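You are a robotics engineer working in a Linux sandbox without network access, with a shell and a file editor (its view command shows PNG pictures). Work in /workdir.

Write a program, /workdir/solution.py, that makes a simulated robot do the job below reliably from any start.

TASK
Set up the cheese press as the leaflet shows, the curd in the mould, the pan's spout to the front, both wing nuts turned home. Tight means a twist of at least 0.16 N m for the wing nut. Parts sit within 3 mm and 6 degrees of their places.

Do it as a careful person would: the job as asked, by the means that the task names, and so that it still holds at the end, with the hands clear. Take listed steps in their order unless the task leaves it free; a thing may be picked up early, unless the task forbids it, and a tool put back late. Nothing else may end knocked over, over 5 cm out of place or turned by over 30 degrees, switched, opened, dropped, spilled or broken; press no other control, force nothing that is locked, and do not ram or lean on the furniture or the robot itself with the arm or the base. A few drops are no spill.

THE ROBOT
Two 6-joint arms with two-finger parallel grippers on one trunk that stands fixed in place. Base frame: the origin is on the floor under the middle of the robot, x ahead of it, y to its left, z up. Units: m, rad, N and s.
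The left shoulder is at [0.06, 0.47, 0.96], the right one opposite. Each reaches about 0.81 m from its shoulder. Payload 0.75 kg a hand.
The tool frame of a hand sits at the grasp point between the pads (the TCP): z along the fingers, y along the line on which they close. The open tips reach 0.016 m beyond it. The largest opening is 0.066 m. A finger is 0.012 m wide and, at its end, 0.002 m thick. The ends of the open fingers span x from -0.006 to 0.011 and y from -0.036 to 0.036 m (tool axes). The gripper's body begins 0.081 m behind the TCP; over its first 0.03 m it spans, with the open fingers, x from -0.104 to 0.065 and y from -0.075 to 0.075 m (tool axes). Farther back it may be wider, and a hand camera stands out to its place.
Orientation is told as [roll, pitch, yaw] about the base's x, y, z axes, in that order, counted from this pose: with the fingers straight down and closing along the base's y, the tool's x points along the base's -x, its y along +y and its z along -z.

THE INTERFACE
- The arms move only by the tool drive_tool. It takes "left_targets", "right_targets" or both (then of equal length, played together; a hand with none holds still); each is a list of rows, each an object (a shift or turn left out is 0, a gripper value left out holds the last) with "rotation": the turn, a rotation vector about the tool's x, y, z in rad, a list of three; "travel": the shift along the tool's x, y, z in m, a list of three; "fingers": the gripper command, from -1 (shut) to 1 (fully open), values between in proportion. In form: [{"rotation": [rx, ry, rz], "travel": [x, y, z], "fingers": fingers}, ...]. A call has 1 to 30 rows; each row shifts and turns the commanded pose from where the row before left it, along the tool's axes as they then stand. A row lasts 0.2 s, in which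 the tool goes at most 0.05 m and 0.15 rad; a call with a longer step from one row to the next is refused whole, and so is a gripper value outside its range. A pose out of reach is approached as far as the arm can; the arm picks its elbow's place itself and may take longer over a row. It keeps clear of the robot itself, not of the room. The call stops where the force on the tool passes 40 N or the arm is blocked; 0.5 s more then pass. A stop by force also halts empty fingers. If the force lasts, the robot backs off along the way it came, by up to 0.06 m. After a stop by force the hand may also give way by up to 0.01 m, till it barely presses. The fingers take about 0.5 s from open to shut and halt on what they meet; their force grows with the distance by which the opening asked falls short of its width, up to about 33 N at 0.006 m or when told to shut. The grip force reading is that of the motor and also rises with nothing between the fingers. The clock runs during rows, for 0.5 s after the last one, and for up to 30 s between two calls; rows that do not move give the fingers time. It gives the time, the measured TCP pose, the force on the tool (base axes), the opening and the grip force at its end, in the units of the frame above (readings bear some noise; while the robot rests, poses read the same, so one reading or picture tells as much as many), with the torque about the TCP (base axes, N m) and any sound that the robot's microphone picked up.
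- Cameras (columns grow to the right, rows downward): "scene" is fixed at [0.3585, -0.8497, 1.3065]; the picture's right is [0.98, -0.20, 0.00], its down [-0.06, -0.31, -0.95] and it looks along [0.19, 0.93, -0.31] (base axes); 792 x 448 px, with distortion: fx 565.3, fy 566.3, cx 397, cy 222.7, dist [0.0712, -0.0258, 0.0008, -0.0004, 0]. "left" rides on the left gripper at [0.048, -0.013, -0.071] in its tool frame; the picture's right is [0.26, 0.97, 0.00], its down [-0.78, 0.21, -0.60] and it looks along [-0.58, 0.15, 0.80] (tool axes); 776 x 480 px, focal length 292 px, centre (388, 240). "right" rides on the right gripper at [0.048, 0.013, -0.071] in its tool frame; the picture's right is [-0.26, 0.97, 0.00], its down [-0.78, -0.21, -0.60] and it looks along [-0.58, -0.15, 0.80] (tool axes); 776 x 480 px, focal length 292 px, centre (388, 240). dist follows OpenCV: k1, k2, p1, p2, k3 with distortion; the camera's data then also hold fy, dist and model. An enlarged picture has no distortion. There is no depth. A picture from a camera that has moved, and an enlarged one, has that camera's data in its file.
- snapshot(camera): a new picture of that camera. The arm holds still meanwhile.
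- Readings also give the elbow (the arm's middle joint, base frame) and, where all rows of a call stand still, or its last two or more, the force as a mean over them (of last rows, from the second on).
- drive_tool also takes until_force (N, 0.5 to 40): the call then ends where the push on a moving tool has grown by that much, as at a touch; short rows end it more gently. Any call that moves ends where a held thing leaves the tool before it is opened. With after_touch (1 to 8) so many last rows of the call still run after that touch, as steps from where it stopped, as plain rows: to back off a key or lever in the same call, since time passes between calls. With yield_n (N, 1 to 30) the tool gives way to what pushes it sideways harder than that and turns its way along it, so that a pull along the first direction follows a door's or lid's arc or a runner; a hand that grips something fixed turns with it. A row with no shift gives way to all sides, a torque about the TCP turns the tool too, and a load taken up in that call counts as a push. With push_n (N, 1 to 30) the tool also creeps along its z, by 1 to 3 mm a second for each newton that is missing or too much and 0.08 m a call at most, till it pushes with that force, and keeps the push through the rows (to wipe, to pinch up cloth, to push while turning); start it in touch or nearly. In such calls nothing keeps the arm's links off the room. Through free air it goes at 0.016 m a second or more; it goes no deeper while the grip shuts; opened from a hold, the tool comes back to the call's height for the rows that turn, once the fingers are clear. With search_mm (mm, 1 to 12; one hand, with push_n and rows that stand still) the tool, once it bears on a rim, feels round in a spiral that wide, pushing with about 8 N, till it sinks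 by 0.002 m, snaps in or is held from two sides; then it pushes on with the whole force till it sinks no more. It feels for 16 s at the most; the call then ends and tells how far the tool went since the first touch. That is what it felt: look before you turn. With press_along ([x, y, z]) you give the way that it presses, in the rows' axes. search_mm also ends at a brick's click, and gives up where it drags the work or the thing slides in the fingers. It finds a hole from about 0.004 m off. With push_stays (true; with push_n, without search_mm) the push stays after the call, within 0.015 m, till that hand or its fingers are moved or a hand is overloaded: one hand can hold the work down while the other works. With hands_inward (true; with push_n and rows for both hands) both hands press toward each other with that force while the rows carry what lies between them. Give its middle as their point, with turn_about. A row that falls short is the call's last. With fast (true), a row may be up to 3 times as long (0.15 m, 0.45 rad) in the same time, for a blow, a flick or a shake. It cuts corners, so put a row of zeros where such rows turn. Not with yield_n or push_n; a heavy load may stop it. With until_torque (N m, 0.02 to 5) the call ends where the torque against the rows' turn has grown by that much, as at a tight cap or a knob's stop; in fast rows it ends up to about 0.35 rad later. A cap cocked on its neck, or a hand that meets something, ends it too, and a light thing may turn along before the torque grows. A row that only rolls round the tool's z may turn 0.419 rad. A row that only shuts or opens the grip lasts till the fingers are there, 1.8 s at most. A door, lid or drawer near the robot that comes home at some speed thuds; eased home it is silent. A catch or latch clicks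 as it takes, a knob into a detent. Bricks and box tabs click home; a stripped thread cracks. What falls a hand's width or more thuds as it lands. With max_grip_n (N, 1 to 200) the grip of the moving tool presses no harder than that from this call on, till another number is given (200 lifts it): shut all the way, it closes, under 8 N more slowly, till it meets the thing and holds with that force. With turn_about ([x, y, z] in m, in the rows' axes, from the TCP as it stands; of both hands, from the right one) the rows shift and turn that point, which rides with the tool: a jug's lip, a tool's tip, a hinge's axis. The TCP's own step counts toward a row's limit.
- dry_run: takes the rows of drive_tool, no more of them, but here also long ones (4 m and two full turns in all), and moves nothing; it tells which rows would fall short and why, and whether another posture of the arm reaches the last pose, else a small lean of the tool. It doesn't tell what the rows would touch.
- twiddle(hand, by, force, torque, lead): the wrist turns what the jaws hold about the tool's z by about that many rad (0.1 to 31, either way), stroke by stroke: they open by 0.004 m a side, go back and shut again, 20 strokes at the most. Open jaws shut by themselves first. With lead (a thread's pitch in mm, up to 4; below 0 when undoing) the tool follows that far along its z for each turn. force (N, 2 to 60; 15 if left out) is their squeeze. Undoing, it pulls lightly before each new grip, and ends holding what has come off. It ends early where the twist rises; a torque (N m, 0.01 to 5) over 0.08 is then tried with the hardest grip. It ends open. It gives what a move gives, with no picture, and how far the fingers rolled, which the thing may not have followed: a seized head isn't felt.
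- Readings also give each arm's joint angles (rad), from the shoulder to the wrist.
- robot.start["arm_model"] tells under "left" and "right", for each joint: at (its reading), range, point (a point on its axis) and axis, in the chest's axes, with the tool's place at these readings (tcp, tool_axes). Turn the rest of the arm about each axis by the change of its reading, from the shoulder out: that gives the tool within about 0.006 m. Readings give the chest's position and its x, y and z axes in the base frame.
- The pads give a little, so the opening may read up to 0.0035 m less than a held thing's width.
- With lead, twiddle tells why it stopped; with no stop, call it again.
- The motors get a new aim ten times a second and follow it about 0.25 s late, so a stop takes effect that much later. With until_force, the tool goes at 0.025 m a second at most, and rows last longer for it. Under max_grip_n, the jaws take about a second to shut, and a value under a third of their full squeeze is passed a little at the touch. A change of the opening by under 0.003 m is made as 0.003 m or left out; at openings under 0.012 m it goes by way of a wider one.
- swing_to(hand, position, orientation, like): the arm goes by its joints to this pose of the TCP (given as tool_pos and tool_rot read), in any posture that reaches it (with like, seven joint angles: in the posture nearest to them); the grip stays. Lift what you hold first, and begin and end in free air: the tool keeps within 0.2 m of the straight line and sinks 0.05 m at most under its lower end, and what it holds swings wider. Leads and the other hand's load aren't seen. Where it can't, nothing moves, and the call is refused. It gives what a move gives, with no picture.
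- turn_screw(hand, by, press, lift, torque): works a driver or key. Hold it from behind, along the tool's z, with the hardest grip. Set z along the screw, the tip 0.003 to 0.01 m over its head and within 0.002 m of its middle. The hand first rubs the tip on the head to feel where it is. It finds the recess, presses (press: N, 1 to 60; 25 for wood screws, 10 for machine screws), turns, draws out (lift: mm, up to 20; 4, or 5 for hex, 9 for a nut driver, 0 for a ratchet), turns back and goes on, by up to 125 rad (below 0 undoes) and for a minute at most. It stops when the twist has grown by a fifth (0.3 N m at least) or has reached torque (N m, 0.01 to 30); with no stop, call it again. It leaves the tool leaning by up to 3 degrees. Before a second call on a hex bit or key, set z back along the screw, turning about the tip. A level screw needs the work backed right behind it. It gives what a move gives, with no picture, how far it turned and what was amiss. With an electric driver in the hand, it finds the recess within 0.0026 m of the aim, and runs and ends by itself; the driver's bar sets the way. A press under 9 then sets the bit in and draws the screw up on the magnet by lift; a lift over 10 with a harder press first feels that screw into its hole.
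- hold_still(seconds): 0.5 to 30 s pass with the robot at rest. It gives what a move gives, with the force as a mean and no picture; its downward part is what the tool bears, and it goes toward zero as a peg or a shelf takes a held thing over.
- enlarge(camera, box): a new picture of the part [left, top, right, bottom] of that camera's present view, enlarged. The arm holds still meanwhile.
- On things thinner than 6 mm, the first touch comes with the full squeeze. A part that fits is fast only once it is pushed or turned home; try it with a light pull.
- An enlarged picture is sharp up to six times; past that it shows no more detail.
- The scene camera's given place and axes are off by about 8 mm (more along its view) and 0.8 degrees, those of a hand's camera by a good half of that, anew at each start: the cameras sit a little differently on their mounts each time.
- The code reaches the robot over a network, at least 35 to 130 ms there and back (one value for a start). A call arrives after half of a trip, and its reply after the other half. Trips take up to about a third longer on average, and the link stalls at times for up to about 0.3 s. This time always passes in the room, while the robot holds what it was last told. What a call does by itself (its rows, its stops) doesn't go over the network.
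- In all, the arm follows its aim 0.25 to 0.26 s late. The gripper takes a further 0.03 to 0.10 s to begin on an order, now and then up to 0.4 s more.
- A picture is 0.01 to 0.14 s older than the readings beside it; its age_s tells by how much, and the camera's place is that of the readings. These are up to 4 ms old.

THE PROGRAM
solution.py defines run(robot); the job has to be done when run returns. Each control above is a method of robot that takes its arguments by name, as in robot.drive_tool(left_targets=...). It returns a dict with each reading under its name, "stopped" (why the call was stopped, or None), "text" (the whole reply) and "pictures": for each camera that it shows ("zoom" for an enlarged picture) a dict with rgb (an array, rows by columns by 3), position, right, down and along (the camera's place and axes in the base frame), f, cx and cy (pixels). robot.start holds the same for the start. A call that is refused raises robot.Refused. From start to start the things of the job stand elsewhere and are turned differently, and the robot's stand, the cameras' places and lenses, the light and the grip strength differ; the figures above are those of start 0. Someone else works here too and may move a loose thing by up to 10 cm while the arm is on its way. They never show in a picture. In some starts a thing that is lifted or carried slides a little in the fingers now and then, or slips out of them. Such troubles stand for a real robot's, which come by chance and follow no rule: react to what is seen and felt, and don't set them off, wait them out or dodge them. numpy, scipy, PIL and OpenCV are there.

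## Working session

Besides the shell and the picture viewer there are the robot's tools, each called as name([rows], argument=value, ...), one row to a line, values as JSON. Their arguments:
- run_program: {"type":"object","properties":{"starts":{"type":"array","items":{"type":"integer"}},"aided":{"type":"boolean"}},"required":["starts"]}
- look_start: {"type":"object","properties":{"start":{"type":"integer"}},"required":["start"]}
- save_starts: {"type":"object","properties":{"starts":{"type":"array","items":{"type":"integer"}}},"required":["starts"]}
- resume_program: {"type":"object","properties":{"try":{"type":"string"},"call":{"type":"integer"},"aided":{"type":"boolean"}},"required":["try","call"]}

Start 0 reads:
time_s: 0.0
left_tool_pos: [0.2488, 0.6595, 1.1325]
left_tool_rot: [-0.014, 0.016, 0.002]
left_force: [0.2, -0.5, 0.5]
left_moment: [0.02, 0.01, 0.0]
left_width: 0.0659
left_finger_force: 0.0
left_joint angles: [-0.785, -0.264, 0.0, 1.609, -0.002, 1.819, -0.785]
left_elbow: [0.0452, 0.455, 1.265]
right_tool_pos: [0.2715, -0.0981, 1.1387]
right_tool_rot: [-0.014, 0.009, 0.005]
right_force: [0.0, -0.3, -0.2]
right_moment: [0.04, -0.02, -0.02]
right_width: 0.0659
right_finger_force: 0.2
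right_joint angles: [1.052, 0.33, 0.0, 0.852, 0.002, 1.977, 1.047]
right_elbow: [0.1361, -0.337, 1.225]
chest position: [-0.0, -0.0, 0.96]
chest axes: [[1.0, 0.0, 0.0], [0.0, 1.0, 0.0], [0.0, 0.0, 1.0]]
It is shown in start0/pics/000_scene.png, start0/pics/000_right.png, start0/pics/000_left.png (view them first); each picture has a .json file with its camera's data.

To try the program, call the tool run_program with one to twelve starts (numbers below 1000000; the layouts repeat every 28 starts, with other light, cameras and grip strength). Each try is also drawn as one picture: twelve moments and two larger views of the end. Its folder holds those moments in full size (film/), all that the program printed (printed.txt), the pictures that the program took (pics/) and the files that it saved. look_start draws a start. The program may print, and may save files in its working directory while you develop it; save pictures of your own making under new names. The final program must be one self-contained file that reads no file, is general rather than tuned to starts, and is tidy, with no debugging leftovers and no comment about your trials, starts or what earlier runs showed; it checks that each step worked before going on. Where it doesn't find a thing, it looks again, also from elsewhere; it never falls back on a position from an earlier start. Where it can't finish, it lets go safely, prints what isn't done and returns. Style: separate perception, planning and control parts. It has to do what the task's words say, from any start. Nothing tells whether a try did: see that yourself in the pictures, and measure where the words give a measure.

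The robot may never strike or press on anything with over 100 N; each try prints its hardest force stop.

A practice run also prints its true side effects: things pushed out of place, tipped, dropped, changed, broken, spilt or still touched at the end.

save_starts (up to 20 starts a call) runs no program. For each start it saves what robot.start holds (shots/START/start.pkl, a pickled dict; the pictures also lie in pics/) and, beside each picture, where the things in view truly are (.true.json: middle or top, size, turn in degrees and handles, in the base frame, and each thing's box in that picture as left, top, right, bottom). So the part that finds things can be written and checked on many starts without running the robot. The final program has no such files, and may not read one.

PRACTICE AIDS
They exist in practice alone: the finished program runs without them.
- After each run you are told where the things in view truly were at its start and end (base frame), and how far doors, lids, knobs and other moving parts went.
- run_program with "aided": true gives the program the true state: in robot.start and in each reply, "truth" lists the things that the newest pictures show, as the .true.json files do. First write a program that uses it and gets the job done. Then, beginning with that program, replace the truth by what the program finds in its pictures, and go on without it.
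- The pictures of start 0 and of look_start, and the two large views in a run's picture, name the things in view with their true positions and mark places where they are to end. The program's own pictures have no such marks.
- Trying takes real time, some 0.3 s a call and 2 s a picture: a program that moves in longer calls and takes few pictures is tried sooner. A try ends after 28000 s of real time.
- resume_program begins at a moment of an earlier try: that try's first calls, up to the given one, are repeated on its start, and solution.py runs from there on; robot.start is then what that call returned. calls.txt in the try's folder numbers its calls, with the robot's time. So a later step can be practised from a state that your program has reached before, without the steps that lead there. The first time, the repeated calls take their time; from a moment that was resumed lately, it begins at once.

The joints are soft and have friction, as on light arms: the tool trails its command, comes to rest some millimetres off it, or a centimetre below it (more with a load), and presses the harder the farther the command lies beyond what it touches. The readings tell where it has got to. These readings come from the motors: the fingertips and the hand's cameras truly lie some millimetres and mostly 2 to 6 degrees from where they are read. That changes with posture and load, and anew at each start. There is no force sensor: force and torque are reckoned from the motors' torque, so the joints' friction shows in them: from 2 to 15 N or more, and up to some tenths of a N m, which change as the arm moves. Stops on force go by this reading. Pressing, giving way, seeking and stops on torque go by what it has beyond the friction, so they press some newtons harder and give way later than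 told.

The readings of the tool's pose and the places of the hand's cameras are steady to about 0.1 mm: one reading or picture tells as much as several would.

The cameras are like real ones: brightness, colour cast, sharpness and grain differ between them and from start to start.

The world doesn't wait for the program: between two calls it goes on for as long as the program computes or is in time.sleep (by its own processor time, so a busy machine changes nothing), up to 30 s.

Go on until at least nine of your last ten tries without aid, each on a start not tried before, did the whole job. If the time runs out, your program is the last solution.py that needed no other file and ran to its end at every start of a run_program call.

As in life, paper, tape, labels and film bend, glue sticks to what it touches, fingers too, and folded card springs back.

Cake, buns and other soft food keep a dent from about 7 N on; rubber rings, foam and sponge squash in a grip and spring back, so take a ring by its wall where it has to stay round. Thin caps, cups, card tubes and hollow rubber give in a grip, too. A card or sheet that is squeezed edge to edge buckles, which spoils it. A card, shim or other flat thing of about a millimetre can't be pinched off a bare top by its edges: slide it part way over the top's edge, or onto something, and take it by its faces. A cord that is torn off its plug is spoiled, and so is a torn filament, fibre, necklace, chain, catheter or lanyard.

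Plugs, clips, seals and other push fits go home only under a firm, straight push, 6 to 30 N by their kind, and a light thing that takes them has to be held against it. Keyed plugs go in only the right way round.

```bash
cd /workdir; ls -la; find . -type f | head -100; nproc; free -g; python3 -c "import numpy, scipy, cv2; print(numpy.__version__, scipy.__version__, cv2.__version__)"
```

```text
total 16
drwxr-xr-x  4 agent agent 4096 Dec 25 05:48 .
drwxr-xr-x 22 root  root  4096 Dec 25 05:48 ..
drwxr-xr-x  2 agent agent 4096 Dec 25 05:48 pics
drwxr-xr-x  3 agent agent 4096 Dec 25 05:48 start0
./start0/pics/000_scene.png
./start0/pics/000_left.json
./start0/pics/000_left.png
./start0/pics/000_scene.json
./start0/pics/000_right.png
./start0/pics/000_right.json
2
               total        used        free      shared  buff/cache   available
Mem:               3           0           3           0           0           3
Swap:              0           0           0
2.3.5 1.16.1 4.12.0
```

View /workdir/start0/pics/000_scene.png

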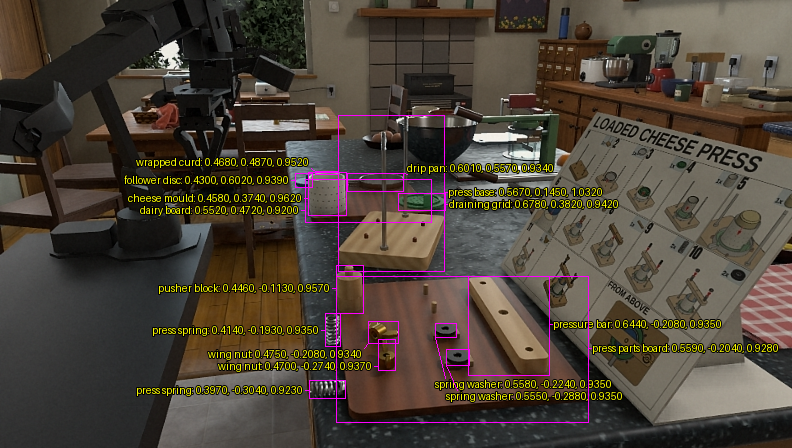

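View /workdir/start0/pics/000_right.png

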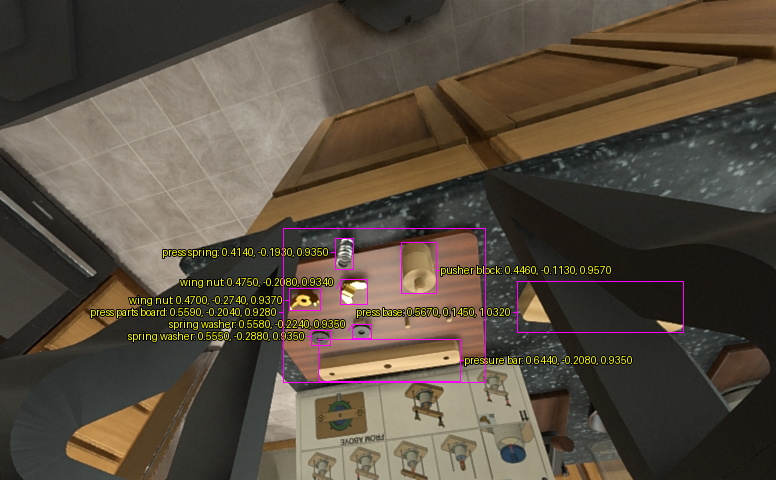

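View /workdir/start0/pics/000_left.png

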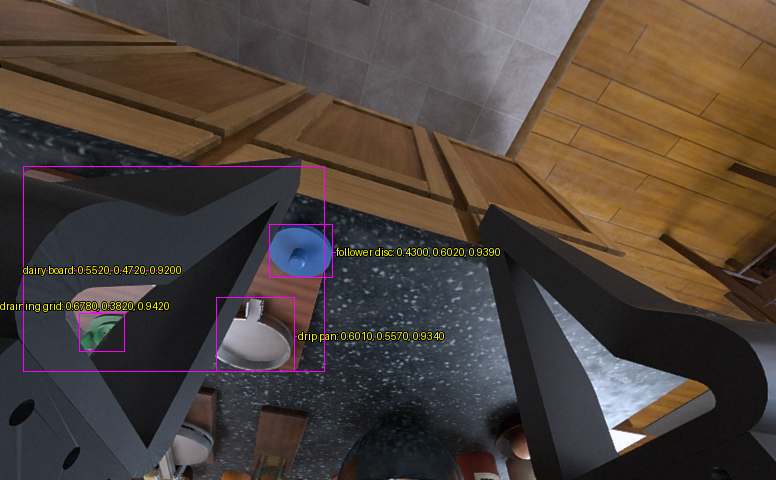

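```bash
cd /workdir; for f in start0/pics/*.json; do echo $f; cat $f; echo; done; ls pics
```

```text
start0/pics/000_left.json
{"position": [0.2018, 0.6479, 1.2038], "right": [-0.2579, 0.9661, -0.0098], "down": [0.7846, 0.2153, 0.5813], "along": [0.5637, 0.1422, -0.8136], "f": 292.2, "cx": 388.0, "cy": 240.0, "age_s": 0.049}
start0/pics/000_right.json
{"position": [0.2244, -0.0849, 1.2099], "right": [0.2514, 0.9677, -0.0163], "down": [0.7812, -0.193, 0.5937], "along": [0.5714, -0.162, -0.8045], "f": 292.2, "cx": 388.0, "cy": 240.0, "age_s": 0.018}
start0/pics/000_scene.json
{"position": [0.3585, -0.8497, 1.3065], "right": [0.9798, -0.1998, 0.0], "down": [-0.0628, -0.3077, -0.9494], "along": [0.1897, 0.9302, -0.3141], "f": 565.3, "cx": 397.0, "cy": 222.7, "fy": 566.3, "dist": [0.0712, -0.0258, 0.0008, -0.0004, 0], "model": "radial", "age_s": 0.049}
```

save_starts(starts=[0,1,2,3,4,5,6,7,8,9,10,11,12,13])

```text
shots/0: start.pkl, pics/000_scene.true.json, pics/000_right.true.json, pics/000_left.true.json
shots/1: start.pkl, pics/000_scene.true.json, pics/000_right.true.json, pics/000_left.true.json
shots/2: start.pkl, pics/000_scene.true.json, pics/000_right.true.json, pics/000_left.true.json
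shots/3: start.pkl, pics/000_scene.true.json, pics/000_right.true.json, pics/000_left.true.json
shots/4: start.pkl, pics/000_scene.true.json, pics/000_right.true.json, pics/000_left.true.json
shots/5: start.pkl, pics/000_scene.true.json, pics/000_right.true.json, pics/000_left.true.json
shots/6: start.pkl, pics/000_scene.true.json, pics/000_right.true.json, pics/000_left.true.json
shots/7: start.pkl, pics/000_scene.true.json, pics/000_right.true.json, pics/000_left.true.json
shots/8: start.pkl, pics/000_scene.true.json, pics/000_right.true.json, pics/000_left.true.json
shots/9: start.pkl, pics/000_scene.true.json, pics/000_right.true.json, pics/000_left.true.json
shots/10: start.pkl, pics/000_scene.true.json, pics/000_right.true.json, pics/000_left.true.json
shots/11: start.pkl, pics/000_scene.true.json, pics/000_right.true.json, pics/000_left.true.json
shots/12: start.pkl, pics/000_scene.true.json, pics/000_right.true.json, pics/000_left.true.json
shots/13: start.pkl, pics/000_scene.true.json, pics/000_right.true.json, pics/000_left.true.json
```

save_starts(starts=[14,15,16,17,18,19,20,21,22,23,24,25,26,27])

```text
shots/14: start.pkl, pics/000_scene.true.json, pics/000_right.true.json, pics/000_left.true.json
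shots/15: start.pkl, pics/000_scene.true.json, pics/000_right.true.json, pics/000_left.true.json
shots/16: start.pkl, pics/000_scene.true.json, pics/000_right.true.json, pics/000_left.true.json
shots/17: start.pkl, pics/000_scene.true.json, pics/000_right.true.json, pics/000_left.true.json
shots/18: start.pkl, pics/000_scene.true.json, pics/000_right.true.json, pics/000_left.true.json
shots/19: start.pkl, pics/000_scene.true.json, pics/000_right.true.json, pics/000_left.true.json
shots/20: start.pkl, pics/000_scene.true.json, pics/000_right.true.json, pics/000_left.true.json
shots/21: start.pkl, pics/000_scene.true.json, pics/000_right.true.json, pics/000_left.true.json
shots/22: start.pkl, pics/000_scene.true.json, pics/000_right.true.json, pics/000_left.true.json
shots/23: start.pkl, pics/000_scene.true.json, pics/000_right.true.json, pics/000_left.true.json
shots/24: start.pkl, pics/000_scene.true.json, pics/000_right.true.json, pics/000_left.true.json
shots/25: start.pkl, pics/000_scene.true.json, pics/000_right.true.json, pics/000_left.true.json
shots/26: start.pkl, pics/000_scene.true.json, pics/000_right.true.json, pics/000_left.true.json
shots/27: start.pkl, pics/000_scene.true.json, pics/000_right.true.json, pics/000_left.true.json
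```

```bash
cd /workdir; cat shots/0/pics/000_scene.true.json; echo; python3 -c "
import pickle
s=pickle.load(open('shots/0/start.pkl','rb'))
for k,v in s.items():
    if k=='pictures':
        for c,p in v.items(): print(c,{a:(b.shape if hasattr(b,'shape') and b.ndim==3 else b) for a,b in p.items()})
    else: print(k,repr(v))
"
```

```text
{"time_s": 0.0, "things": [{"name": "press base", "centre": [0.567, 0.145, 1.032], "size": [0.24, 0.16, 0.235], "yaw": -114.0, "tilt": 0, "foot_top_z": [0.915, 1.15], "box": [338, 115, 444, 271]}, {"name": "drip pan", "centre": [0.601, 0.557, 0.934], "size": [0.12, 0.148, 0.018], "yaw": -90.0, "tilt": 0, "foot_top_z": [0.925, 0.943], "box": [347, 173, 403, 191]}, {"name": "draining grid", "centre": [0.678, 0.382, 0.942], "size": [0.111, 0.111, 0.034], "yaw": -87.0, "tilt": 0, "foot_top_z": [0.925, 0.959], "box": [398, 193, 445, 210]}, {"name": "cheese mould", "centre": [0.458, 0.374, 0.962], "size": [0.078, 0.078, 0.075], "yaw": 139.0, "tilt": 0, "foot_top_z": [0.925, 1.0], "box": [308, 172, 346, 215]}, {"name": "wrapped curd", "centre": [0.468, 0.487, 0.952], "size": [0.066, 0.066, 0.055], "yaw": -90.0, "tilt": 0, "foot_top_z": [0.925, 0.98], "box": [315, 171, 338, 174]}, {"name": "follower disc", "centre": [0.43, 0.602, 0.939], "size": [0.071, 0.071, 0.028], "yaw": 50.0, "tilt": 0, "foot_top_z": [0.925, 0.953], "box": [295, 173, 312, 187]}, {"name": "pusher block", "centre": [0.446, -0.113, 0.957], "size": [0.036, 0.036, 0.064], "yaw": -49.0, "tilt": 0, "foot_top_z": [0.925, 0.989], "box": [336, 265, 363, 313]}, {"name": "pressure bar", "centre": [0.644, -0.208, 0.935], "size": [0.232, 0.036, 0.02], "yaw": -93.0, "tilt": 0, "foot_top_z": [0.925, 0.945], "box": [468, 276, 549, 375]}, {"name": "press spring", "centre": [0.414, -0.193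, 0.935], "size": [0.018, 0.018, 0.04], "yaw": 90.0, "tilt": 0, "foot_top_z": [0.915, 0.955], "box": [325, 313, 340, 346]}, {"name": "spring washer", "centre": [0.558, -0.224, 0.935], "size": [0.026, 0.026, 0.005], "yaw": -93.0, "tilt": 0, "foot_top_z": [0.933, 0.938], "box": [435, 323, 456, 337]}, {"name": "press spring", "centre": [0.397, -0.304, 0.923], "size": [0.018, 0.018, 0.04], "yaw": -96.0, "tilt": 90, "foot_top_z": [0.912, 0.935], "box": [309, 380, 345, 398]}, {"name": "spring washer", "centre": [0.555, -0.288, 0.935], "size": [0.026, 0.026, 0.005], "yaw": -93.0, "tilt": 0, "foot_top_z": [0.933, 0.938], "box": [446, 349, 469, 365]}, {"name": "wing nut", "centre": [0.475, -0.208, 0.934], "size": [0.046, 0.018, 0.024], "yaw": 128.0, "tilt": 90, "foot_top_z": [0.925, 0.943], "box": [368, 321, 398, 343]}, {"name": "wing nut", "centre": [0.47, -0.274, 0.937], "size": [0.046, 0.018, 0.024], "yaw": -93.0, "tilt": 0, "foot_top_z": [0.925, 0.949], "box": [378, 339, 395, 370]}, {"name": "press parts board", "centre": [0.559, -0.204, 0.928], "size": [0.32, 0.27, 0.026], "yaw": -93.0, "tilt": 0, "foot_top_z": [0.915, 0.941], "box": [336, 276, 588, 422]}, {"name": "dairy board", "centre": [0.552, 0.472, 0.92], "size": [0.32, 0.27, 0.01], "yaw": -90.0, "tilt": 0, "foot_top_z": [0.915, 0.925], "box": [305, 179, 431, 222]}]}
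stopped None
text 'time_s: 0.0\nleft_tool_pos: [0.2488, 0.6595, 1.1325]\nleft_tool_rot: [-0.014, 0.016, 0.002]\nleft_force: [0.2, -0.5, 0.5]\nleft_moment: [0.02, 0.01, 0.0]\nleft_width: 0.0659\nleft_finger_force: 0.0\nleft_joint angles: [-0.785, -0.264, 0.0, 1.609, -0.002, 1.819, -0.785]\nleft_elbow: [0.0452, 0.455, 1.265]\nright_tool_pos: [0.2715, -0.0981, 1.1387]\nright_tool_rot: [-0.014, 0.009, 0.005]\nright_force: [0.0, -0.3, -0.2]\nright_moment: [0.04, -0.02, -0.02]\nright_width: 0.0659\nright_finger_force: 0.2\nright_joint angles: [1.052, 0.33, 0.0, 0.852, 0.002, 1.977, 1.047]\nright_elbow: [0.1361, -0.337, 1.225]\nchest position: [-0.0, -0.0, 0.96]\nchest axes: [[1.0, 0.0, 0.0], [0.0, 1.0, 0.0], [0.0, 0.0, 1.0]]'
time_s 0.0
left_tool_pos [0.2488, 0.6595, 1.1325]
left_tool_rot [-0.014, 0.016, 0.002]
left_force [0.2, -0.5, 0.5]
left_moment [0.02, 0.01, 0.0]
left_width 0.0659
left_finger_force 0.0
left_joint angles [-0.785, -0.264, 0.0, 1.609, -0.002, 1.819, -0.785]
left_elbow [0.0452, 0.455, 1.265]
right_tool_pos [0.2715, -0.0981, 1.1387]
right_tool_rot [-0.014, 0.009, 0.005]
right_force [0.0, -0.3, -0.2]
right_moment [0.04, -0.02, -0.02]
right_width 0.0659
right_finger_force 0.2
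right_joint angles [1.052, 0.33, 0.0, 0.852, 0.002, 1.977, 1.047]
right_elbow [0.1361, -0.337, 1.225]
chest position [-0.0, -0.0, 0.96]
chest axes [[1.0, 0.0, 0.0], [0.0, 1.0, 0.0], [0.0, 0.0, 1.0]]
scene {'position': array([ 0.3585, -0.8497,  1.3065]), 'right': array([ 0.9798, -0.1998,  0.    ]), 'down': array([-0.0628, -0.3077, -0.9494]), 'along': array([ 0.1897,  0.9302, -0.3141]), 'f': 565.3, 'cx': 397.0, 'cy': 222.7, 'fy': 566.3, 'dist': array([ 0.0712, -0.0258,  0.0008, -0.0004,  0.    ]), 'model': 'radial', 'age_s': 0.049, 'rgb': (448, 792, 3)}
right {'position': array([ 0.2244, -0.0849,  1.2099]), 'right': array([ 0.2514,  0.9677, -0.0163]), 'down': array([ 0.7812, -0.193 ,  0.5937]), 'along': array([ 0.5714, -0.162 , -0.8045]), 'f': 292.2, 'cx': 388.0, 'cy': 240.0, 'age_s': 0.018, 'rgb': (480, 776, 3)}
left {'position': array([0.2018, 0.6479, 1.2038]), 'right': array([-0.2579,  0.9661, -0.0098]), 'down': array([0.7846, 0.2153, 0.5813]), 'along': array([ 0.5637,  0.1422, -0.8136]), 'f': 292.2, 'cx': 388.0, 'cy': 240.0, 'age_s': 0.049, 'rgb': (480, 776, 3)}
arm_model {'left': {'at': [-0.7854, -0.26354, 0.0, 1.60919, -0.00227, 1.81793, -0.7847], 'range': [[-3.05433, 3.05433], [-1.81514, 1.22173], [0.0, 0.0], [0.03491, 3.10669], [-3.05433, 3.05433], [-1.8326, 2.19911], [-3.05433, 3.05433]], 'point': [[0.06, 0.47, -0.048], [0.06, 0.47, 0.0], [0.06, 0.47, 0.0], [0.0454, 0.4554, 0.3052], [0.1833, 0.5932, 0.3498], [0.2522, 0.6622, 0.3722], [0.2504, 0.6607, 0.2674]], 'axis': [[0.0, 0.0, -1.0], [-0.7071, 0.7072, 0.0], [0.0, 0.0, 0.0], [-0.7071, 0.7072, 0.0], [-0.6893, -0.6892, -0.2233], [-0.7074, 0.7068, 0.0023], [0.0171, 0.014, 0.9998]], 'slides': [False, False, False, False, False, False, False], 'tcp': [0.2488, 0.6594, 0.1725], 'tool_axes': [[-0.9999, -0.0018, 0.0164],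 [-0.0021, 0.9999, -0.0139], [-0.0163, -0.0139, -0.9998]]}, 'right': {'at': [1.05313, 0.32987, 0.0, 0.85207, 0.00087, 1.97711, 1.04772], 'range': [[-3.05433, 3.05433], [-1.81514, 1.22173], [0.0, 0.0], [0.03491, 3.10669], [-3.05433, 3.05433], [-1.8326, 2.19911], [-3.05433, 3.05433]], 'point': [[0.06, -0.47, -0.0481], [0.06, -0.47, 0.0], [0.06, -0.47, 0.0], [0.136, -0.3366, 0.2645], [0.2275, -0.1758, 0.3404], [0.2733, -0.0954, 0.3783], [0.2723, -0.0969, 0.2736]], 'axis': [[0.0, 0.0, 1.0], [-0.869, 0.4948, 0.0], [0.0, 0.0, 0.0], [-0.869, 0.4948, 0.0], [0.4578, 0.8041, 0.3792], [-0.8692, 0.4945, 0.0009], [-0.0094, -0.0147, -0.9998]], 'slides': [False, False, False, False, False, False, False], 'tcp': [0.2715, -0.0983, 0.1786], 'tool_axes': [[-1.0, -0.005, 0.0086], [-0.0051, 0.9999, -0.0147], [-0.0086, -0.0147, -0.9999]]}}
```

```bash
cd /workdir; python3 -c "
import json
for s in range(28):
    t=json.load(open(f'shots/{s}/pics/000_scene.true.json'))['things']
    c=json.load(open(f'shots/{s}/pics/000_scene.json'))
    print('==',s,c['position'],c['along'],c['f'])
    for o in t: print('   %-18s'%o['name'],o['centre'],o['size'],o['yaw'],o['tilt'],o['foot_top_z'], {k:v for k,v in o.items() if k not in ('name','centre','size','yaw','tilt','foot_top_z','box')} or '')
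" > truth_all.txt; head -150 truth_all.txt
```

```text
== 0 [0.3585, -0.8497, 1.3065] [0.1897, 0.9302, -0.3141] 565.3
   press base         [0.567, 0.145, 1.032] [0.24, 0.16, 0.235] -114.0 0 [0.915, 1.15] 
   drip pan           [0.601, 0.557, 0.934] [0.12, 0.148, 0.018] -90.0 0 [0.925, 0.943] 
   draining grid      [0.678, 0.382, 0.942] [0.111, 0.111, 0.034] -87.0 0 [0.925, 0.959] 
   cheese mould       [0.458, 0.374, 0.962] [0.078, 0.078, 0.075] 139.0 0 [0.925, 1.0] 
   wrapped curd       [0.468, 0.487, 0.952] [0.066, 0.066, 0.055] -90.0 0 [0.925, 0.98] 
   follower disc      [0.43, 0.602, 0.939] [0.071, 0.071, 0.028] 50.0 0 [0.925, 0.953] 
   pusher block       [0.446, -0.113, 0.957] [0.036, 0.036, 0.064] -49.0 0 [0.925, 0.989] 
   pressure bar       [0.644, -0.208, 0.935] [0.232, 0.036, 0.02] -93.0 0 [0.925, 0.945] 
   press spring       [0.414, -0.193, 0.935] [0.018, 0.018, 0.04] 90.0 0 [0.915, 0.955] 
   spring washer      [0.558, -0.224, 0.935] [0.026, 0.026, 0.005] -93.0 0 [0.933, 0.938] 
   press spring       [0.397, -0.304, 0.923] [0.018, 0.018, 0.04] -96.0 90 [0.912, 0.935] 
   spring washer      [0.555, -0.288, 0.935] [0.026, 0.026, 0.005] -93.0 0 [0.933, 0.938] 
   wing nut           [0.475, -0.208, 0.934] [0.046, 0.018, 0.024] 128.0 90 [0.925, 0.943] 
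   wing nut           [0.47, -0.274, 0.937] [0.046, 0.018, 0.024] -93.0 0 [0.925, 0.949] 
   press parts board  [0.559, -0.204, 0.928] [0.32, 0.27, 0.026] -93.0 0 [0.915, 0.941] 
   dairy board        [0.552, 0.472, 0.92] [0.32, 0.27, 0.01] -90.0 0 [0.915, 0.925] 
== 1 [0.2486, -0.849, 1.4819] [0.2621, 0.8285, -0.4948] 524.7
   press base         [0.534, 0.095, 1.032] [0.24, 0.16, 0.235] -178.0 0 [0.915, 1.15] 
   drip pan           [0.496, 0.479, 0.934] [0.12, 0.148, 0.018] -92.0 0 [0.925, 0.943] 
   draining grid      [0.503, 0.282, 0.942] [0.111, 0.111, 0.034] -137.0 0 [0.925, 0.959] 
   cheese mould       [0.369, 0.314, 0.962] [0.078, 0.078, 0.075] -178.0 0 [0.925, 1.0] 
   wrapped curd       [0.36, 0.414, 0.952] [0.066, 0.066, 0.055] -92.0 0 [0.925, 0.98] 
   follower disc      [0.372, 0.58, 0.935] [0.071, 0.071, 0.028] -179.0 11 [0.914, 0.956] 
   pusher block       [0.293, -0.053, 0.933] [0.036, 0.036, 0.064] -169.0 90 [0.914, 0.952] 
   pressure bar       [0.538, -0.283, 0.935] [0.232, 0.036, 0.02] -89.0 0 [0.925, 0.945] 
   press spring       [0.495, -0.131, 0.945] [0.018, 0.018, 0.04] -26.0 0 [0.925, 0.965] 
   spring washer      [0.453, -0.304, 0.935] [0.026, 0.026, 0.005] -89.0 0 [0.933, 0.938] 
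   press spring       [0.395, -0.18, 0.945] [0.018, 0.018, 0.04] -113.0 0 [0.925, 0.965] 
   spring washer      [0.454, -0.369, 0.935] [0.026, 0.026, 0.005] -89.0 0 [0.933, 0.938] 
   wing nut           [0.367, -0.265, 0.937] [0.046, 0.018, 0.024] -89.0 0 [0.925, 0.949] 
   wing nut           [0.346, -0.354, 0.934] [0.046, 0.018, 0.024] 37.0 90 [0.925, 0.943] 
   press parts board  [0.453, -0.284, 0.928] [0.32, 0.27, 0.026] -89.0 0 [0.915, 0.941] 
   dairy board        [0.444, 0.396, 0.92] [0.32, 0.27, 0.01] -92.0 0 [0.915, 0.925] 
== 2 [0.2943, -0.8372, 1.5049] [0.1923, 0.839, -0.509] 533.2
   press base         [0.573, 0.105, 1.032] [0.24, 0.16, 0.235] -92.0 0 [0.915, 1.15] 
   drip pan           [0.52, 0.523, 0.934] [0.12, 0.148, 0.018] 108.0 0 [0.925, 0.943] 
   draining grid      [0.508, 0.348, 0.942] [0.111, 0.111, 0.034] -97.0 0 [0.925, 0.959] 
   cheese mould       [0.364, 0.352, 0.962] [0.078, 0.078, 0.075] -1.0 0 [0.925, 1.0] 
   wrapped curd       [0.366, 0.467, 0.952] [0.066, 0.066, 0.055] -4.0 0 [0.925, 0.98] 
   follower disc      [0.373, 0.597, 0.939] [0.071, 0.071, 0.028] 30.0 0 [0.925, 0.953] 
   pusher block       [0.384, -0.085, 0.957] [0.036, 0.036, 0.064] 178.0 0 [0.925, 0.989] 
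   pressure bar       [0.509, -0.267, 0.935] [0.232, 0.036, 0.02] 94.0 0 [0.925, 0.945] 
   press spring       [0.578, -0.128, 0.945] [0.018, 0.018, 0.04] -60.0 0 [0.925, 0.965] 
   spring washer      [0.438, -0.241, 0.935] [0.026, 0.026, 0.005] -93.0 0 [0.933, 0.938] 
   press spring       [0.396, -0.149, 0.945] [0.018, 0.018, 0.04] 100.0 0 [0.925, 0.965] 
   spring washer      [0.435, -0.306, 0.935] [0.026, 0.026, 0.005] -93.0 0 [0.933, 0.938] 
   wing nut           [0.335, -0.249, 0.934] [0.046, 0.018, 0.024] -146.0 90 [0.925, 0.943] 
   wing nut           [0.344, -0.311, 0.934] [0.046, 0.018, 0.024] -48.0 90 [0.925, 0.943] 
   press parts board  [0.439, -0.221, 0.928] [0.32, 0.27, 0.026] -93.0 0 [0.915, 0.941] 
   dairy board        [0.453, 0.431, 0.92] [0.32, 0.27, 0.01] -97.0 0 [0.915, 0.925] 
== 3 [-0.0398, -0.9442, 1.2824] [0.5648, 0.7867, -0.2493] 591.5
   press base         [0.506, -0.035, 1.032] [0.24, 0.16, 0.235] -91.0 0 [0.915, 1.15] 
   drip pan           [0.508, 0.4, 0.934] [0.12, 0.148, 0.018] -90.0 0 [0.925, 0.943] 
   draining grid      [0.534, 0.178, 0.942] [0.111, 0.111, 0.034] 104.0 0 [0.925, 0.959] 
   cheese mould       [0.385, 0.215, 0.962] [0.078, 0.078, 0.075] -90.0 0 [0.925, 1.0] 
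   wrapped curd       [0.375, 0.33, 0.952] [0.066, 0.066, 0.055] -90.0 0 [0.925, 0.98] 
   follower disc      [0.393, 0.516, 0.929] [0.071, 0.071, 0.028] 6.0 0 [0.915, 0.943] 
   pusher block       [0.352, -0.485, 0.957] [0.036, 0.036, 0.064] -97.0 0 [0.925, 0.989] 
   pressure bar       [0.563, -0.424, 0.935] [0.232, 0.036, 0.02] 92.0 0 [0.925, 0.945] 
   press spring       [0.577, -0.228, 0.945] [0.018, 0.018, 0.04] 80.0 0 [0.925, 0.965] 
   spring washer      [0.465, -0.354, 0.935] [0.026, 0.026, 0.005] -91.0 0 [0.933, 0.938] 
   press spring       [0.428, -0.474, 0.945] [0.018, 0.018, 0.04] 46.0 0 [0.925, 0.965] 
   spring washer      [0.464, -0.419, 0.935] [0.026, 0.026, 0.005] -91.0 0 [0.933, 0.938] 
   wing nut           [0.411, -0.218, 0.934] [0.046, 0.018, 0.024] 146.0 90 [0.925, 0.943] 
   wing nut           [0.391, -0.375, 0.934] [0.046, 0.018, 0.024] 53.0 90 [0.925, 0.943] 
   dairy board        [0.46, 0.315, 0.92] [0.32, 0.27, 0.01] -90.0 0 [0.915, 0.925] 
   press parts board  [0.465, -0.334, 0.928] [0.32, 0.27, 0.026] -91.0 0 [0.915, 0.941] 
== 4 [-0.1445, -1.2739, 1.4675] [0.4722, 0.8119, -0.3433] 591.5
   press base         [0.583, -0.121, 1.032] [0.24, 0.16, 0.235] 174.0 0 [0.915, 1.15] 
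   drip pan           [0.511, 0.328, 0.934] [0.12, 0.148, 0.018] -82.0 0 [0.925, 0.943] 
   draining grid      [0.586, 0.154, 0.942] [0.111, 0.111, 0.034] -138.0 0 [0.925, 0.959] 
   cheese mould       [0.414, 0.145, 0.962] [0.078, 0.078, 0.075] 85.0 0 [0.925, 1.0] 
   wrapped curd       [0.388, 0.241, 0.952] [0.066, 0.066, 0.055] -82.0 0 [0.925, 0.98] 
   follower disc      [0.368, 0.389, 0.938] [0.071, 0.071, 0.028] 175.0 17 [0.912, 0.964] 
   pusher block       [0.403, -0.357, 0.957] [0.036, 0.036, 0.064] 104.0 0 [0.925, 0.989] 
   pressure bar       [0.571, -0.429, 0.935] [0.232, 0.036, 0.02] 97.0 0 [0.925, 0.945] 
   press spring       [0.314, -0.271, 0.935] [0.018, 0.018, 0.04] 163.0 0 [0.915, 0.955] 
   spring washer      [0.46, -0.465, 0.935] [0.026, 0.026, 0.005] -90.0 0 [0.933, 0.938] 
   press spring       [0.327, -0.591, 0.945] [0.018, 0.018, 0.04] 61.0 0 [0.925, 0.965] 
   spring washer      [0.46, -0.53, 0.935] [0.026, 0.026, 0.005] -90.0 0 [0.933, 0.938] 
   wing nut           [0.373, -0.433, 0.934] [0.046, 0.018, 0.024] 56.0 90 [0.925, 0.943] 
   wing nut           [0.391, -0.516, 0.934] [0.046, 0.018, 0.024] -94.0 90 [0.925, 0.943] 
   press parts board  [0.46, -0.445, 0.928] [0.32, 0.27, 0.026] -90.0 0 [0.915, 0.941] 
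   dairy board        [0.475, 0.237, 0.92] [0.32, 0.27, 0.01] -82.0 0 [0.915, 0.925] 
== 5 [-0.1927, -1.0794, 1.366] [0.5096, 0.8225, -0.2525] 591.5
   press base         [0.539, 0.129, 1.032] [0.24, 0.16, 0.235] -84.0 0 [0.915, 1.15] 
   drip pan           [0.552, 0.556, 0.934] [0.12, 0.148, 0.018] -93.0 0 [0.925, 0.943] 
   draining grid      [0.556, 0.356, 0.942] [0.111, 0.111, 0.034] 91.0 0 [0.925, 0.959] 
   cheese mould       [0.419, 0.378, 0.962] [0.078, 0.078, 0.075] -93.0 0 [0.925, 1.0] 
   wrapped curd       [0.415, 0.493, 0.952] [0.066, 0.066, 0.055] -93.0 0 [0.925, 0.98] 
   follower disc      [0.422, 0.654, 0.936] [0.071, 0.071, 0.028] 4.0 12 [0.914, 0.958] 
   pusher block       [0.466, -0.117, 0.957] [0.036, 0.036, 0.064] -9.0 0 [0.925, 0.989] 
   pressure bar       [0.468, -0.367, 0.933] [0.232, 0.036, 0.02] -166.0 11 [0.915, 0.951] 
   press spring       [0.361, -0.049, 0.935] [0.018, 0.018, 0.04] 80.0 0 [0.915, 0.955] 
   spring washer      [0.512, -0.216, 0.935] [0.026, 0.026, 0.005] -90.0 0 [0.933, 0.938] 
   press spring       [0.625, -0.117, 0.945] [0.018, 0.018, 0.04] -176.0 0 [0.925, 0.965] 
   spring washer      [0.513, -0.281, 0.935] [0.026, 0.026, 0.005] -90.0 0 [0.933, 0.938] 
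   wing nut           [0.422, -0.211, 0.934] [0.046, 0.018, 0.024] 39.0 90 [0.925, 0.943] 
   wing nut           [0.428, -0.272, 0.937] [0.046, 0.018, 0.024] -90.0 0 [0.925, 0.949] 
   press parts board  [0.512, -0.196, 0.928] [0.32, 0.27, 0.026] -90.0 0 [0.915, 0.941] 
   dairy board        [0.499, 0.474, 0.92] [0.32, 0.27, 0.01] -93.0 0 [0.915, 0.925] 
== 6 [0.2452, -0.7715, 1.3726] [0.2624, 0.8905, -0.3717] 578.1
   press base         [0.574, 0.165, 1.032] [0.24, 0.16, 0.235] 179.0 0 [0.915, 1.15] 
   drip pan           [0.505, 0.604, 0.934] [0.12, 0.148, 0.018] 170.0 0 [0.925, 0.943] 
   draining grid      [0.537, 0.345, 0.942] [0.111, 0.111, 0.034] -76.0 0 [0.925, 0.959] 
   cheese mould       [0.37, 0.432, 0.962] [0.078, 0.078, 0.075] -102.0 0 [0.925, 1.0] 
   wrapped curd       [0.383, 0.547, 0.952] [0.066, 0.066, 0.055] -102.0 0 [0.925, 0.98] 
   follower disc      [0.388, 0.709, 0.936] [0.071, 0.071, 0.028] -138.0 13 [0.912, 0.96] 
   pusher block       [0.418, 0.097, 0.933] [0.036, 0.036, 0.064] 3.0 90 [0.908, 0.958] 
   pressure bar       [0.524, -0.118, 0.935] [0.232, 0.036, 0.02] -89.0 0 [0.925, 0.945] 
   press spring       [0.517, -0.288, 0.945] [0.018, 0.018, 0.04] -89.0 0 [0.925, 0.965] 
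   spring washer      [0.473, -0.165, 0.935] [0.026, 0.026, 0.005] -90.0 0 [0.933, 0.938] 
   press spring       [0.581, -0.184, 0.945] [0.018, 0.018, 0.04] -71.0 0 [0.925, 0.965] 
   spring washer      [0.473, -0.23, 0.935] [0.026, 0.026, 0.005] -90.0 0 [0.933, 0.938] 
   wing nut           [0.382, -0.009, 0.934] [0.046, 0.018, 0.024] 1.0 90 [0.925, 0.943] 
   wing nut           [0.388, -0.22, 0.937] [0.046, 0.018, 0.024] -90.0 0 [0.925, 0.949] 
   press parts board  [0.473, -0.145, 0.928] [0.32, 0.27, 0.026] -90.0 0 [0.915, 0.941] 
   dairy board        [0.463, 0.515, 0.92] [0.32, 0.27, 0.01] -102.0 0 [0.915, 0.925] 
== 7 [-0.0847, -1.6408, 1.6024] [0.3109, 0.8907, -0.3317] 591.5
   press base         [0.441, -0.012, 1.032] [0.24, 0.16, 0.235] -6.0 0 [0.915, 1.15] 
   drip pan           [0.509, 0.42, 0.934] [0.12, 0.148, 0.018] -88.0 0 [0.925, 0.943] 
   draining grid      [0.591, 0.206, 0.942] [0.111, 0.111, 0.034] -139.0 0 [0.925, 0.959] 
   cheese mould       [0.404, 0.254, 0.962] [0.078, 0.078, 0.075] 10.0 0 [0.925, 1.0] 
   wrapped curd       [0.378, 0.346, 0.952] [0.066, 0.066, 0.055] -88.0 0 [0.925, 0.98] 
   follower disc      [0.315, 0.443, 0.937] [0.071, 0.071, 0.028] -53.0 14 [0.911, 0.963] 
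   pusher block       [0.33, -0.301, 0.957] [0.036, 0.036, 0.064] 152.0 0 [0.925, 0.989] 
   pressure bar       [0.549, -0.325, 0.935] [0.232, 0.036, 0.02] -87.0 0 [0.925, 0.945] 
   press spring       [0.318, -0.388, 0.935] [0.018, 0.018, 0.04] -135.0 0 [0.915, 0.955] 
   spring washer      [0.465, -0.349, 0.935] [0.026, 0.026, 0.005] -87.0 0 [0.933, 0.938] 
   press spring       [0.459, -0.173, 0.945] [0.018, 0.018, 0.04] -163.0 0 [0.925, 0.965] 
   spring washer      [0.468, -0.414, 0.935] [0.026, 0.026, 0.005] -87.0 0 [0.933, 0.938] 
   wing nut           [0.378, -0.313, 0.937] [0.046, 0.018, 0.024] -87.0 0 [0.925, 0.949] 
   wing nut           [0.404, -0.489, 0.934] [0.046, 0.018, 0.024] 21.0 90 [0.925, 0.943] 
   press parts board  [0.464, -0.329, 0.928] [0.32, 0.27, 0.026] -87.0 0 [0.915, 0.941] 
   dairy board        [0.464, 0.333, 0.92] [0.32, 0.27, 0.01] -88.0 0 [0.915, 0.925] 
== 8 [0.0247, 1.0448, 1.4059] [0.4352, -0.8027, -0.4076] 557.5
   press base         [0.481, 0.123, 1.032] [0.24, 0.16, 0.235] -88.0 0 [0.915, 1.15] 
   drip pan           [0.576, 0.537, 0.934] [0.12, 0.148, 0.018] 152.0 0 [0.925, 0.943] 
   draining grid      [0.586, 0.342, 0.942] [0.111, 0.111, 0.034] 101.0 0 [0.925, 0.959] 
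   cheese mould       [0.386, 0.379, 0.962] [0.078, 0.078, 0.075] -103.0 0 [0.925, 1.0] 
   wrapped curd       [0.402, 0.493, 0.952] [0.066, 0.066, 0.055] -103.0 0 [0.925, 0.98] 
   follower disc      [0.432, 0.609, 0.939] [0.071, 0.071, 0.028] 115.0 0 [0.925, 0.953] 
   pusher block       [0.417, -0.102, 0.957] [0.036, 0.036, 0.064] 169.0 0 [0.925, 0.989] 
   pressure bar       [0.541, -0.158, 0.935] [0.232, 0.036, 0.02] 84.0 0 [0.925, 0.945] 
   press spring       [0.398, -0.308, 0.945] [0.018, 0.018, 0.04] 58.0 0 [0.925, 0.965] 
   spring washer      [0.449, -0.21, 0.935] [0.026, 0.026, 0.005] -95.0 0 [0.933, 0.938] 
   press spring       [0.609, -0.184, 0.923] [0.018, 0.018, 0.04] -98.0 90 [0.912, 0.935] 
   spring washer      [0.443, -0.274, 0.935] [0.026, 0.026, 0.005] -95.0 0 [0.933, 0.938] 
   wing nut           [0.358, -0.158, 0.934] [0.046, 0.018, 0.024] 175.0 90 [0.925, 0.943] Traceback (most recent call last):
  File "<string>", line 7, in <module>
    for o in t: print('   %-18s'%o['name'],o['centre'],o['size'],o['yaw'],o['tilt'],o['foot_top_z'], {k:v for k,v in o.items() if k not in ('name','centre','size','yaw','tilt','foot_top_z','box')} or '')
                                                       ~^^^^^^^^
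KeyError: 'size'
```

```bash
cd /workdir; python3 -c "
from PIL import Image
for k in range(4):
    ims=[Image.open(f'shots/{s}/pics/000_scene.png') for s in range(k*7,k*7+7)]
    print([i.size for i in ims])
    W=Image.new('RGB',(2*800,4*460))
    for i,im in enumerate(ims): W.paste(im,((i%2)*800,(i//2)*460))
    W.save(f'pics/sheet{k}.png')
"
```

```text
[(792, 448), (792, 448), (792, 448), (792, 448), (792, 448), (792, 448), (792, 448)]
[(792, 448), (792, 448), (792, 448), (792, 448), (792, 448), (792, 448), (792, 448)]
[(792, 448), (792, 448), (792, 448), (792, 448), (792, 448), (792, 448), (792, 448)]
[(792, 448), (792, 448), (792, 448), (792, 448), (792, 448), (792, 448), (792, 448)]
```

View /workdir/pics/sheet0.png

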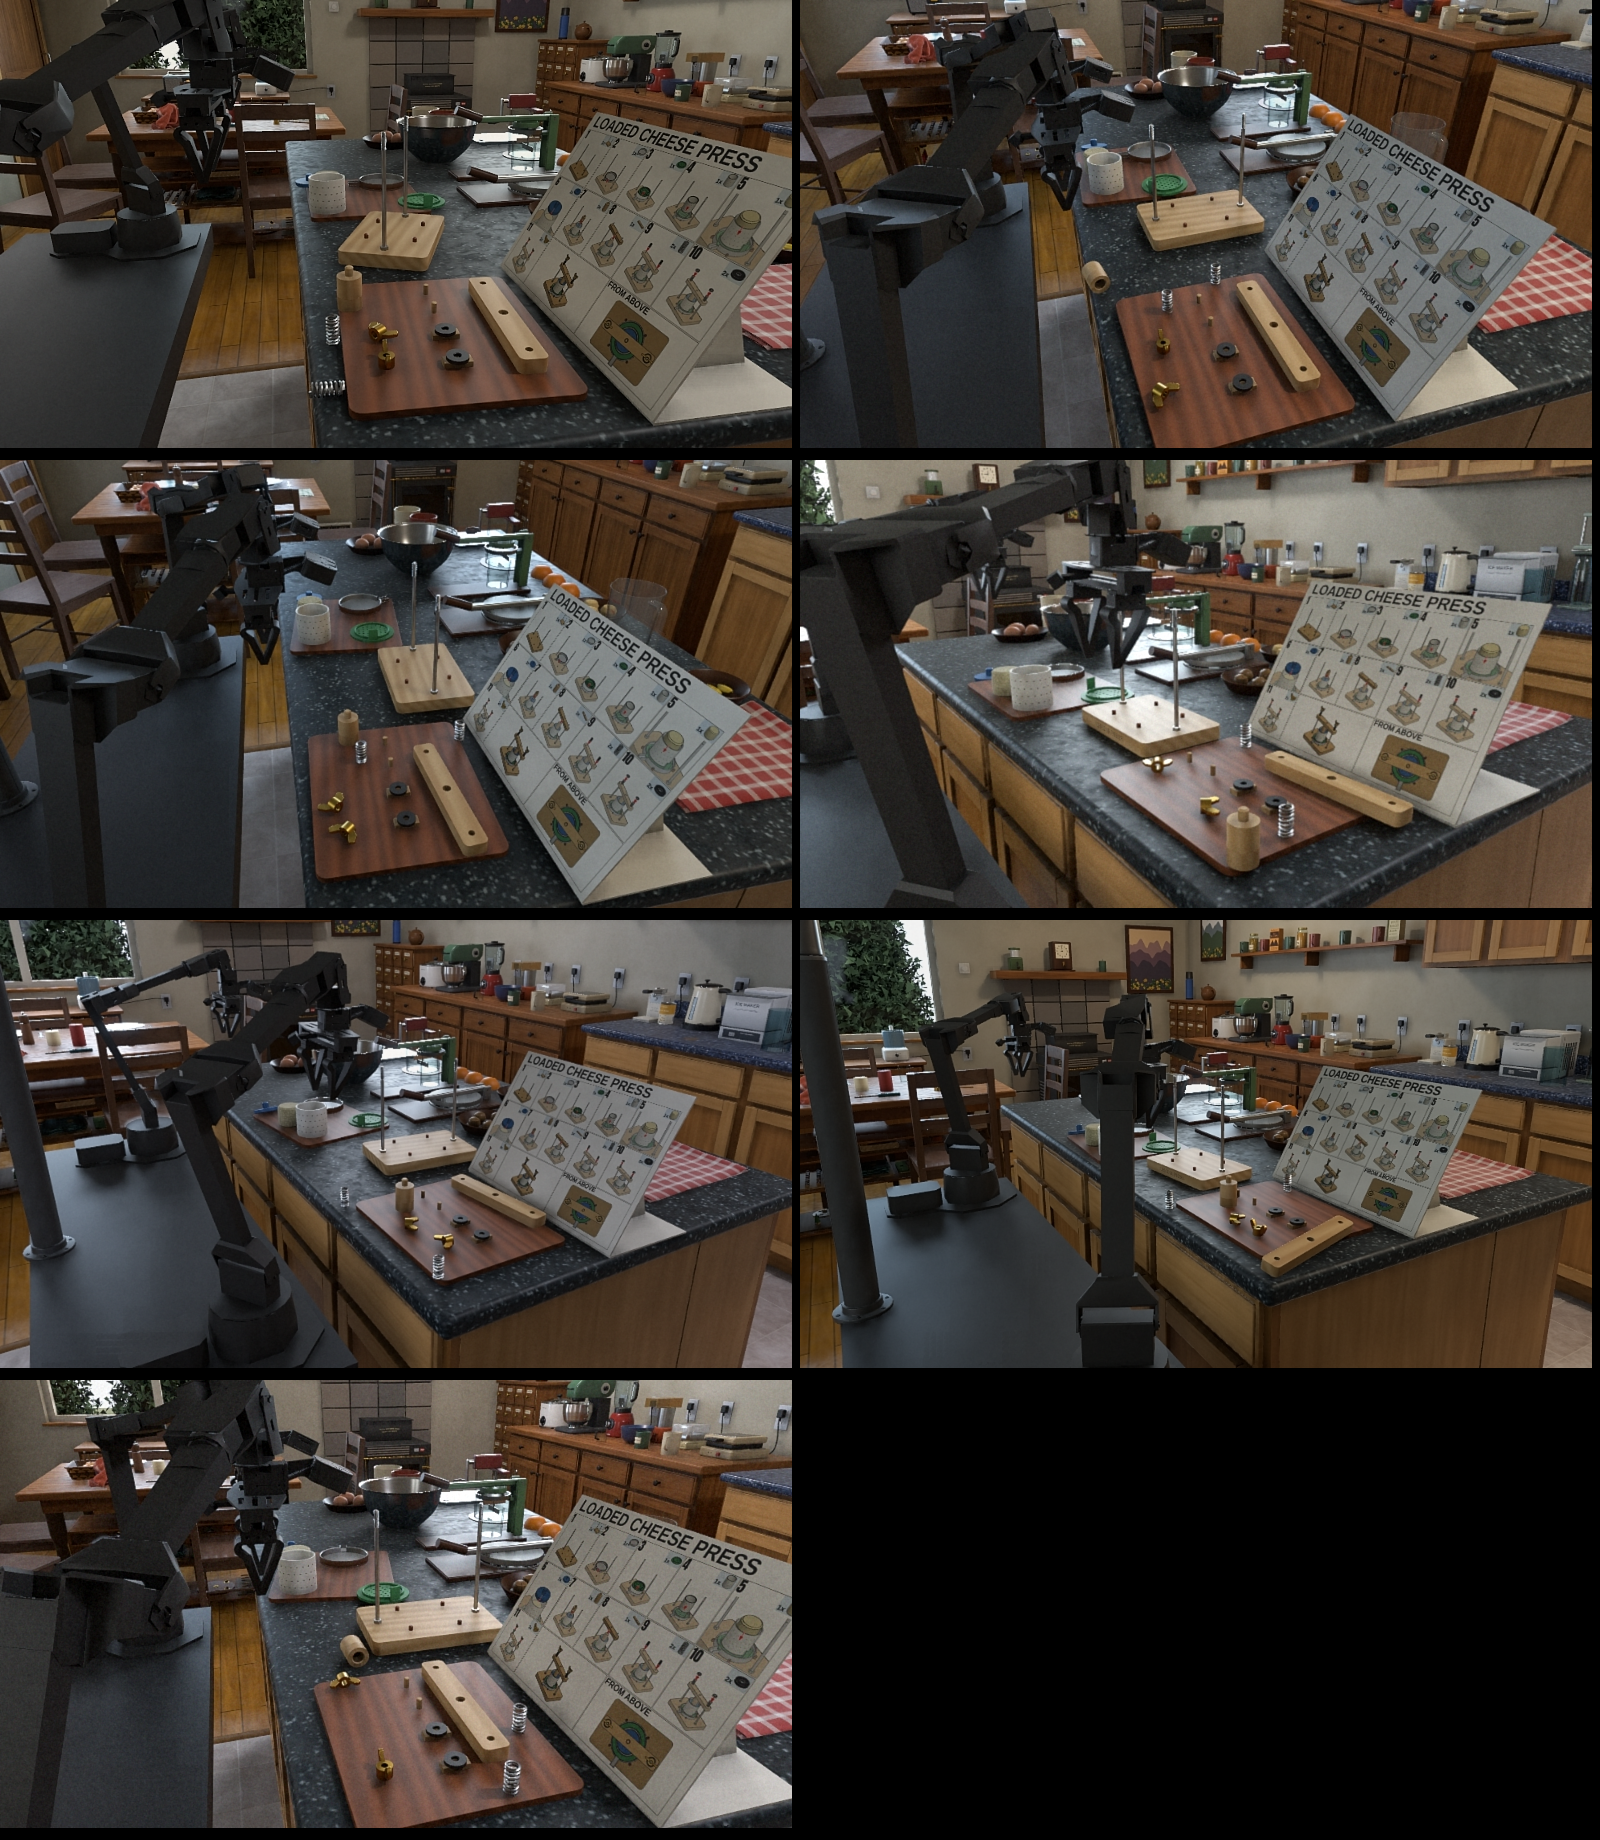

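```bash
cd /workdir; python3 -c "
import json
for s in range(28):
    t=json.load(open(f'shots/{s}/pics/000_scene.true.json'))['things']
    c=json.load(open(f'shots/{s}/pics/000_scene.json'))
    print('==',s,c['position'],c['along'],c['f'])
    for o in t: 
        if 'size' not in o: print('  ',o); continue
        print('   %-18s'%o['name'],o['centre'],o['size'],o['yaw'],o['tilt'],o['foot_top_z'], {k:v for k,v in o.items() if k not in ('name','centre','size','yaw','tilt','foot_top_z','box')} or '')
" > truth_all.txt; grep -v "\] -\?[0-9]" truth_all.txt | head -30; grep "==" truth_all.txt; awk '{print $1,$2}' truth_all.txt | grep -v == | sort | uniq -c
```

```text
   {'name': 'baking cabinet left drawer', 'centre': [0.504, 0.228, 0.775], 'handles': [[0.311, 0.228, 0.726]], 'moves': 'slides', 'axis': [-1.0, 0.0, 0.0], 'now': 0.0, 'shut_open': [0.0, 0.424], 'box': [214, 269, 264, 400]}
   {'name': 'baking cabinet right drawer', 'centre': [0.504, -0.233, 0.775], 'handles': [[0.311, -0.233, 0.726]], 'moves': 'slides', 'axis': [-1.0, 0.0, 0.0], 'now': 0.0, 'shut_open': [0.0, 0.424]}
== 0 [0.3585, -0.8497, 1.3065] [0.1897, 0.9302, -0.3141] 565.3
== 1 [0.2486, -0.849, 1.4819] [0.2621, 0.8285, -0.4948] 524.7
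== 2 [0.2943, -0.8372, 1.5049] [0.1923, 0.839, -0.509] 533.2
== 3 [-0.0398, -0.9442, 1.2824] [0.5648, 0.7867, -0.2493] 591.5
== 4 [-0.1445, -1.2739, 1.4675] [0.4722, 0.8119, -0.3433] 591.5
== 5 [-0.1927, -1.0794, 1.366] [0.5096, 0.8225, -0.2525] 591.5
== 6 [0.2452, -0.7715, 1.3726] [0.2624, 0.8905, -0.3717] 578.1
== 7 [-0.0847, -1.6408, 1.6024] [0.3109, 0.8907, -0.3317] 591.5
== 8 [0.0247, 1.0448, 1.4059] [0.4352, -0.8027, -0.4076] 557.5
== 9 [-0.0192, -1.1537, 1.3151] [0.3637, 0.9076, -0.2098] 591.5
== 10 [0.275, -0.8221, 1.3763] [0.2341, 0.874, -0.4258] 478.2
== 11 [0.1996, -0.847, 1.4385] [0.4062, 0.7895, -0.4601] 518.5
== 12 [0.0685, -1.2811, 1.5896] [0.2861, 0.8567, -0.4291] 591.5
== 13 [-0.7016, -1.3694, 1.7473] [0.5933, 0.7189, -0.3623] 591.5
== 14 [0.0819, -0.9453, 1.4154] [0.5361, 0.7302, -0.4237] 555.0
== 15 [0.031, 1.0157, 1.3629] [0.4348, -0.82, -0.3722] 547.4
== 16 [-0.0405, 1.114, 1.2593] [0.4473, -0.8586, -0.2504] 591.5
== 17 [0.1793, -0.9699, 1.2558] [0.3308, 0.8979, -0.2903] 518.1
== 18 [0.1312, -0.8469, 1.2707] [0.4236, 0.8691, -0.2556] 591.5
== 19 [0.2894, -1.0484, 1.4951] [0.2286, 0.8901, -0.3942] 591.5
== 20 [0.2147, -0.8888, 1.3582] [0.3106, 0.8732, -0.3755] 541.5
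== 21 [0.2944, -0.89, 1.3345] [0.199, 0.9173, -0.3448] 555.7
== 22 [0.2974, -0.8491, 1.3565] [0.216, 0.9108, -0.3518] 590.0
== 23 [0.0959, -1.3763, 1.3304] [0.3058, 0.9285, -0.2108] 591.5
== 24 [0.2675, -0.9396, 1.3098] [0.1483, 0.9346, -0.3234] 554.1
== 25 [-0.5363, -0.8964, 1.6408] [0.6945, 0.5688, -0.4405] 591.5
== 26 [-0.0774, -0.8714, 1.3121] [0.6419, 0.699, -0.3151] 591.5
== 27 [-0.3487, -1.1196, 1.3003] [0.5868, 0.7818, -0.2108] 591.5
     28 cheese mould
     25 dairy board
     28 draining grid
     28 drip pan
     28 follower disc
     28 press base
     26 press parts
     56 press spring
     28 pressure bar
     28 pusher block
     56 spring washer
     56 wing nut
     28 wrapped curd
      2 {'name': 'baking
```

```bash
cd /workdir; cat > solution.py <<'EOF'
from PIL import Image
def run(robot):
    def z(name, box):
        r = robot.enlarge(camera="scene", box=box)
        p = r["pictures"]["zoom"]
        print(name, p["rgb"].shape, {k:v for k,v in p.items() if k!="rgb"})
        Image.fromarray(p["rgb"]).save(name+".png")
    z("leaf_all",[440,100,792,380])
    z("leaf_a",[470,130,620,230])
    z("leaf_b",[600,130,760,250])
    z("leaf_c",[450,190,600,290])
    z("leaf_d",[580,200,730,300])
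    z("leaf_e",[450,240,660,350])
    z("base",[270,130,450,300])
    z("dairy",[160,170,350,270])
    z("parts",[290,260,500,410])
    z("parts2",[440,260,640,410])
    print(robot.snapshot(camera="right")["text"])
EOF
```

```text
(no output)
```

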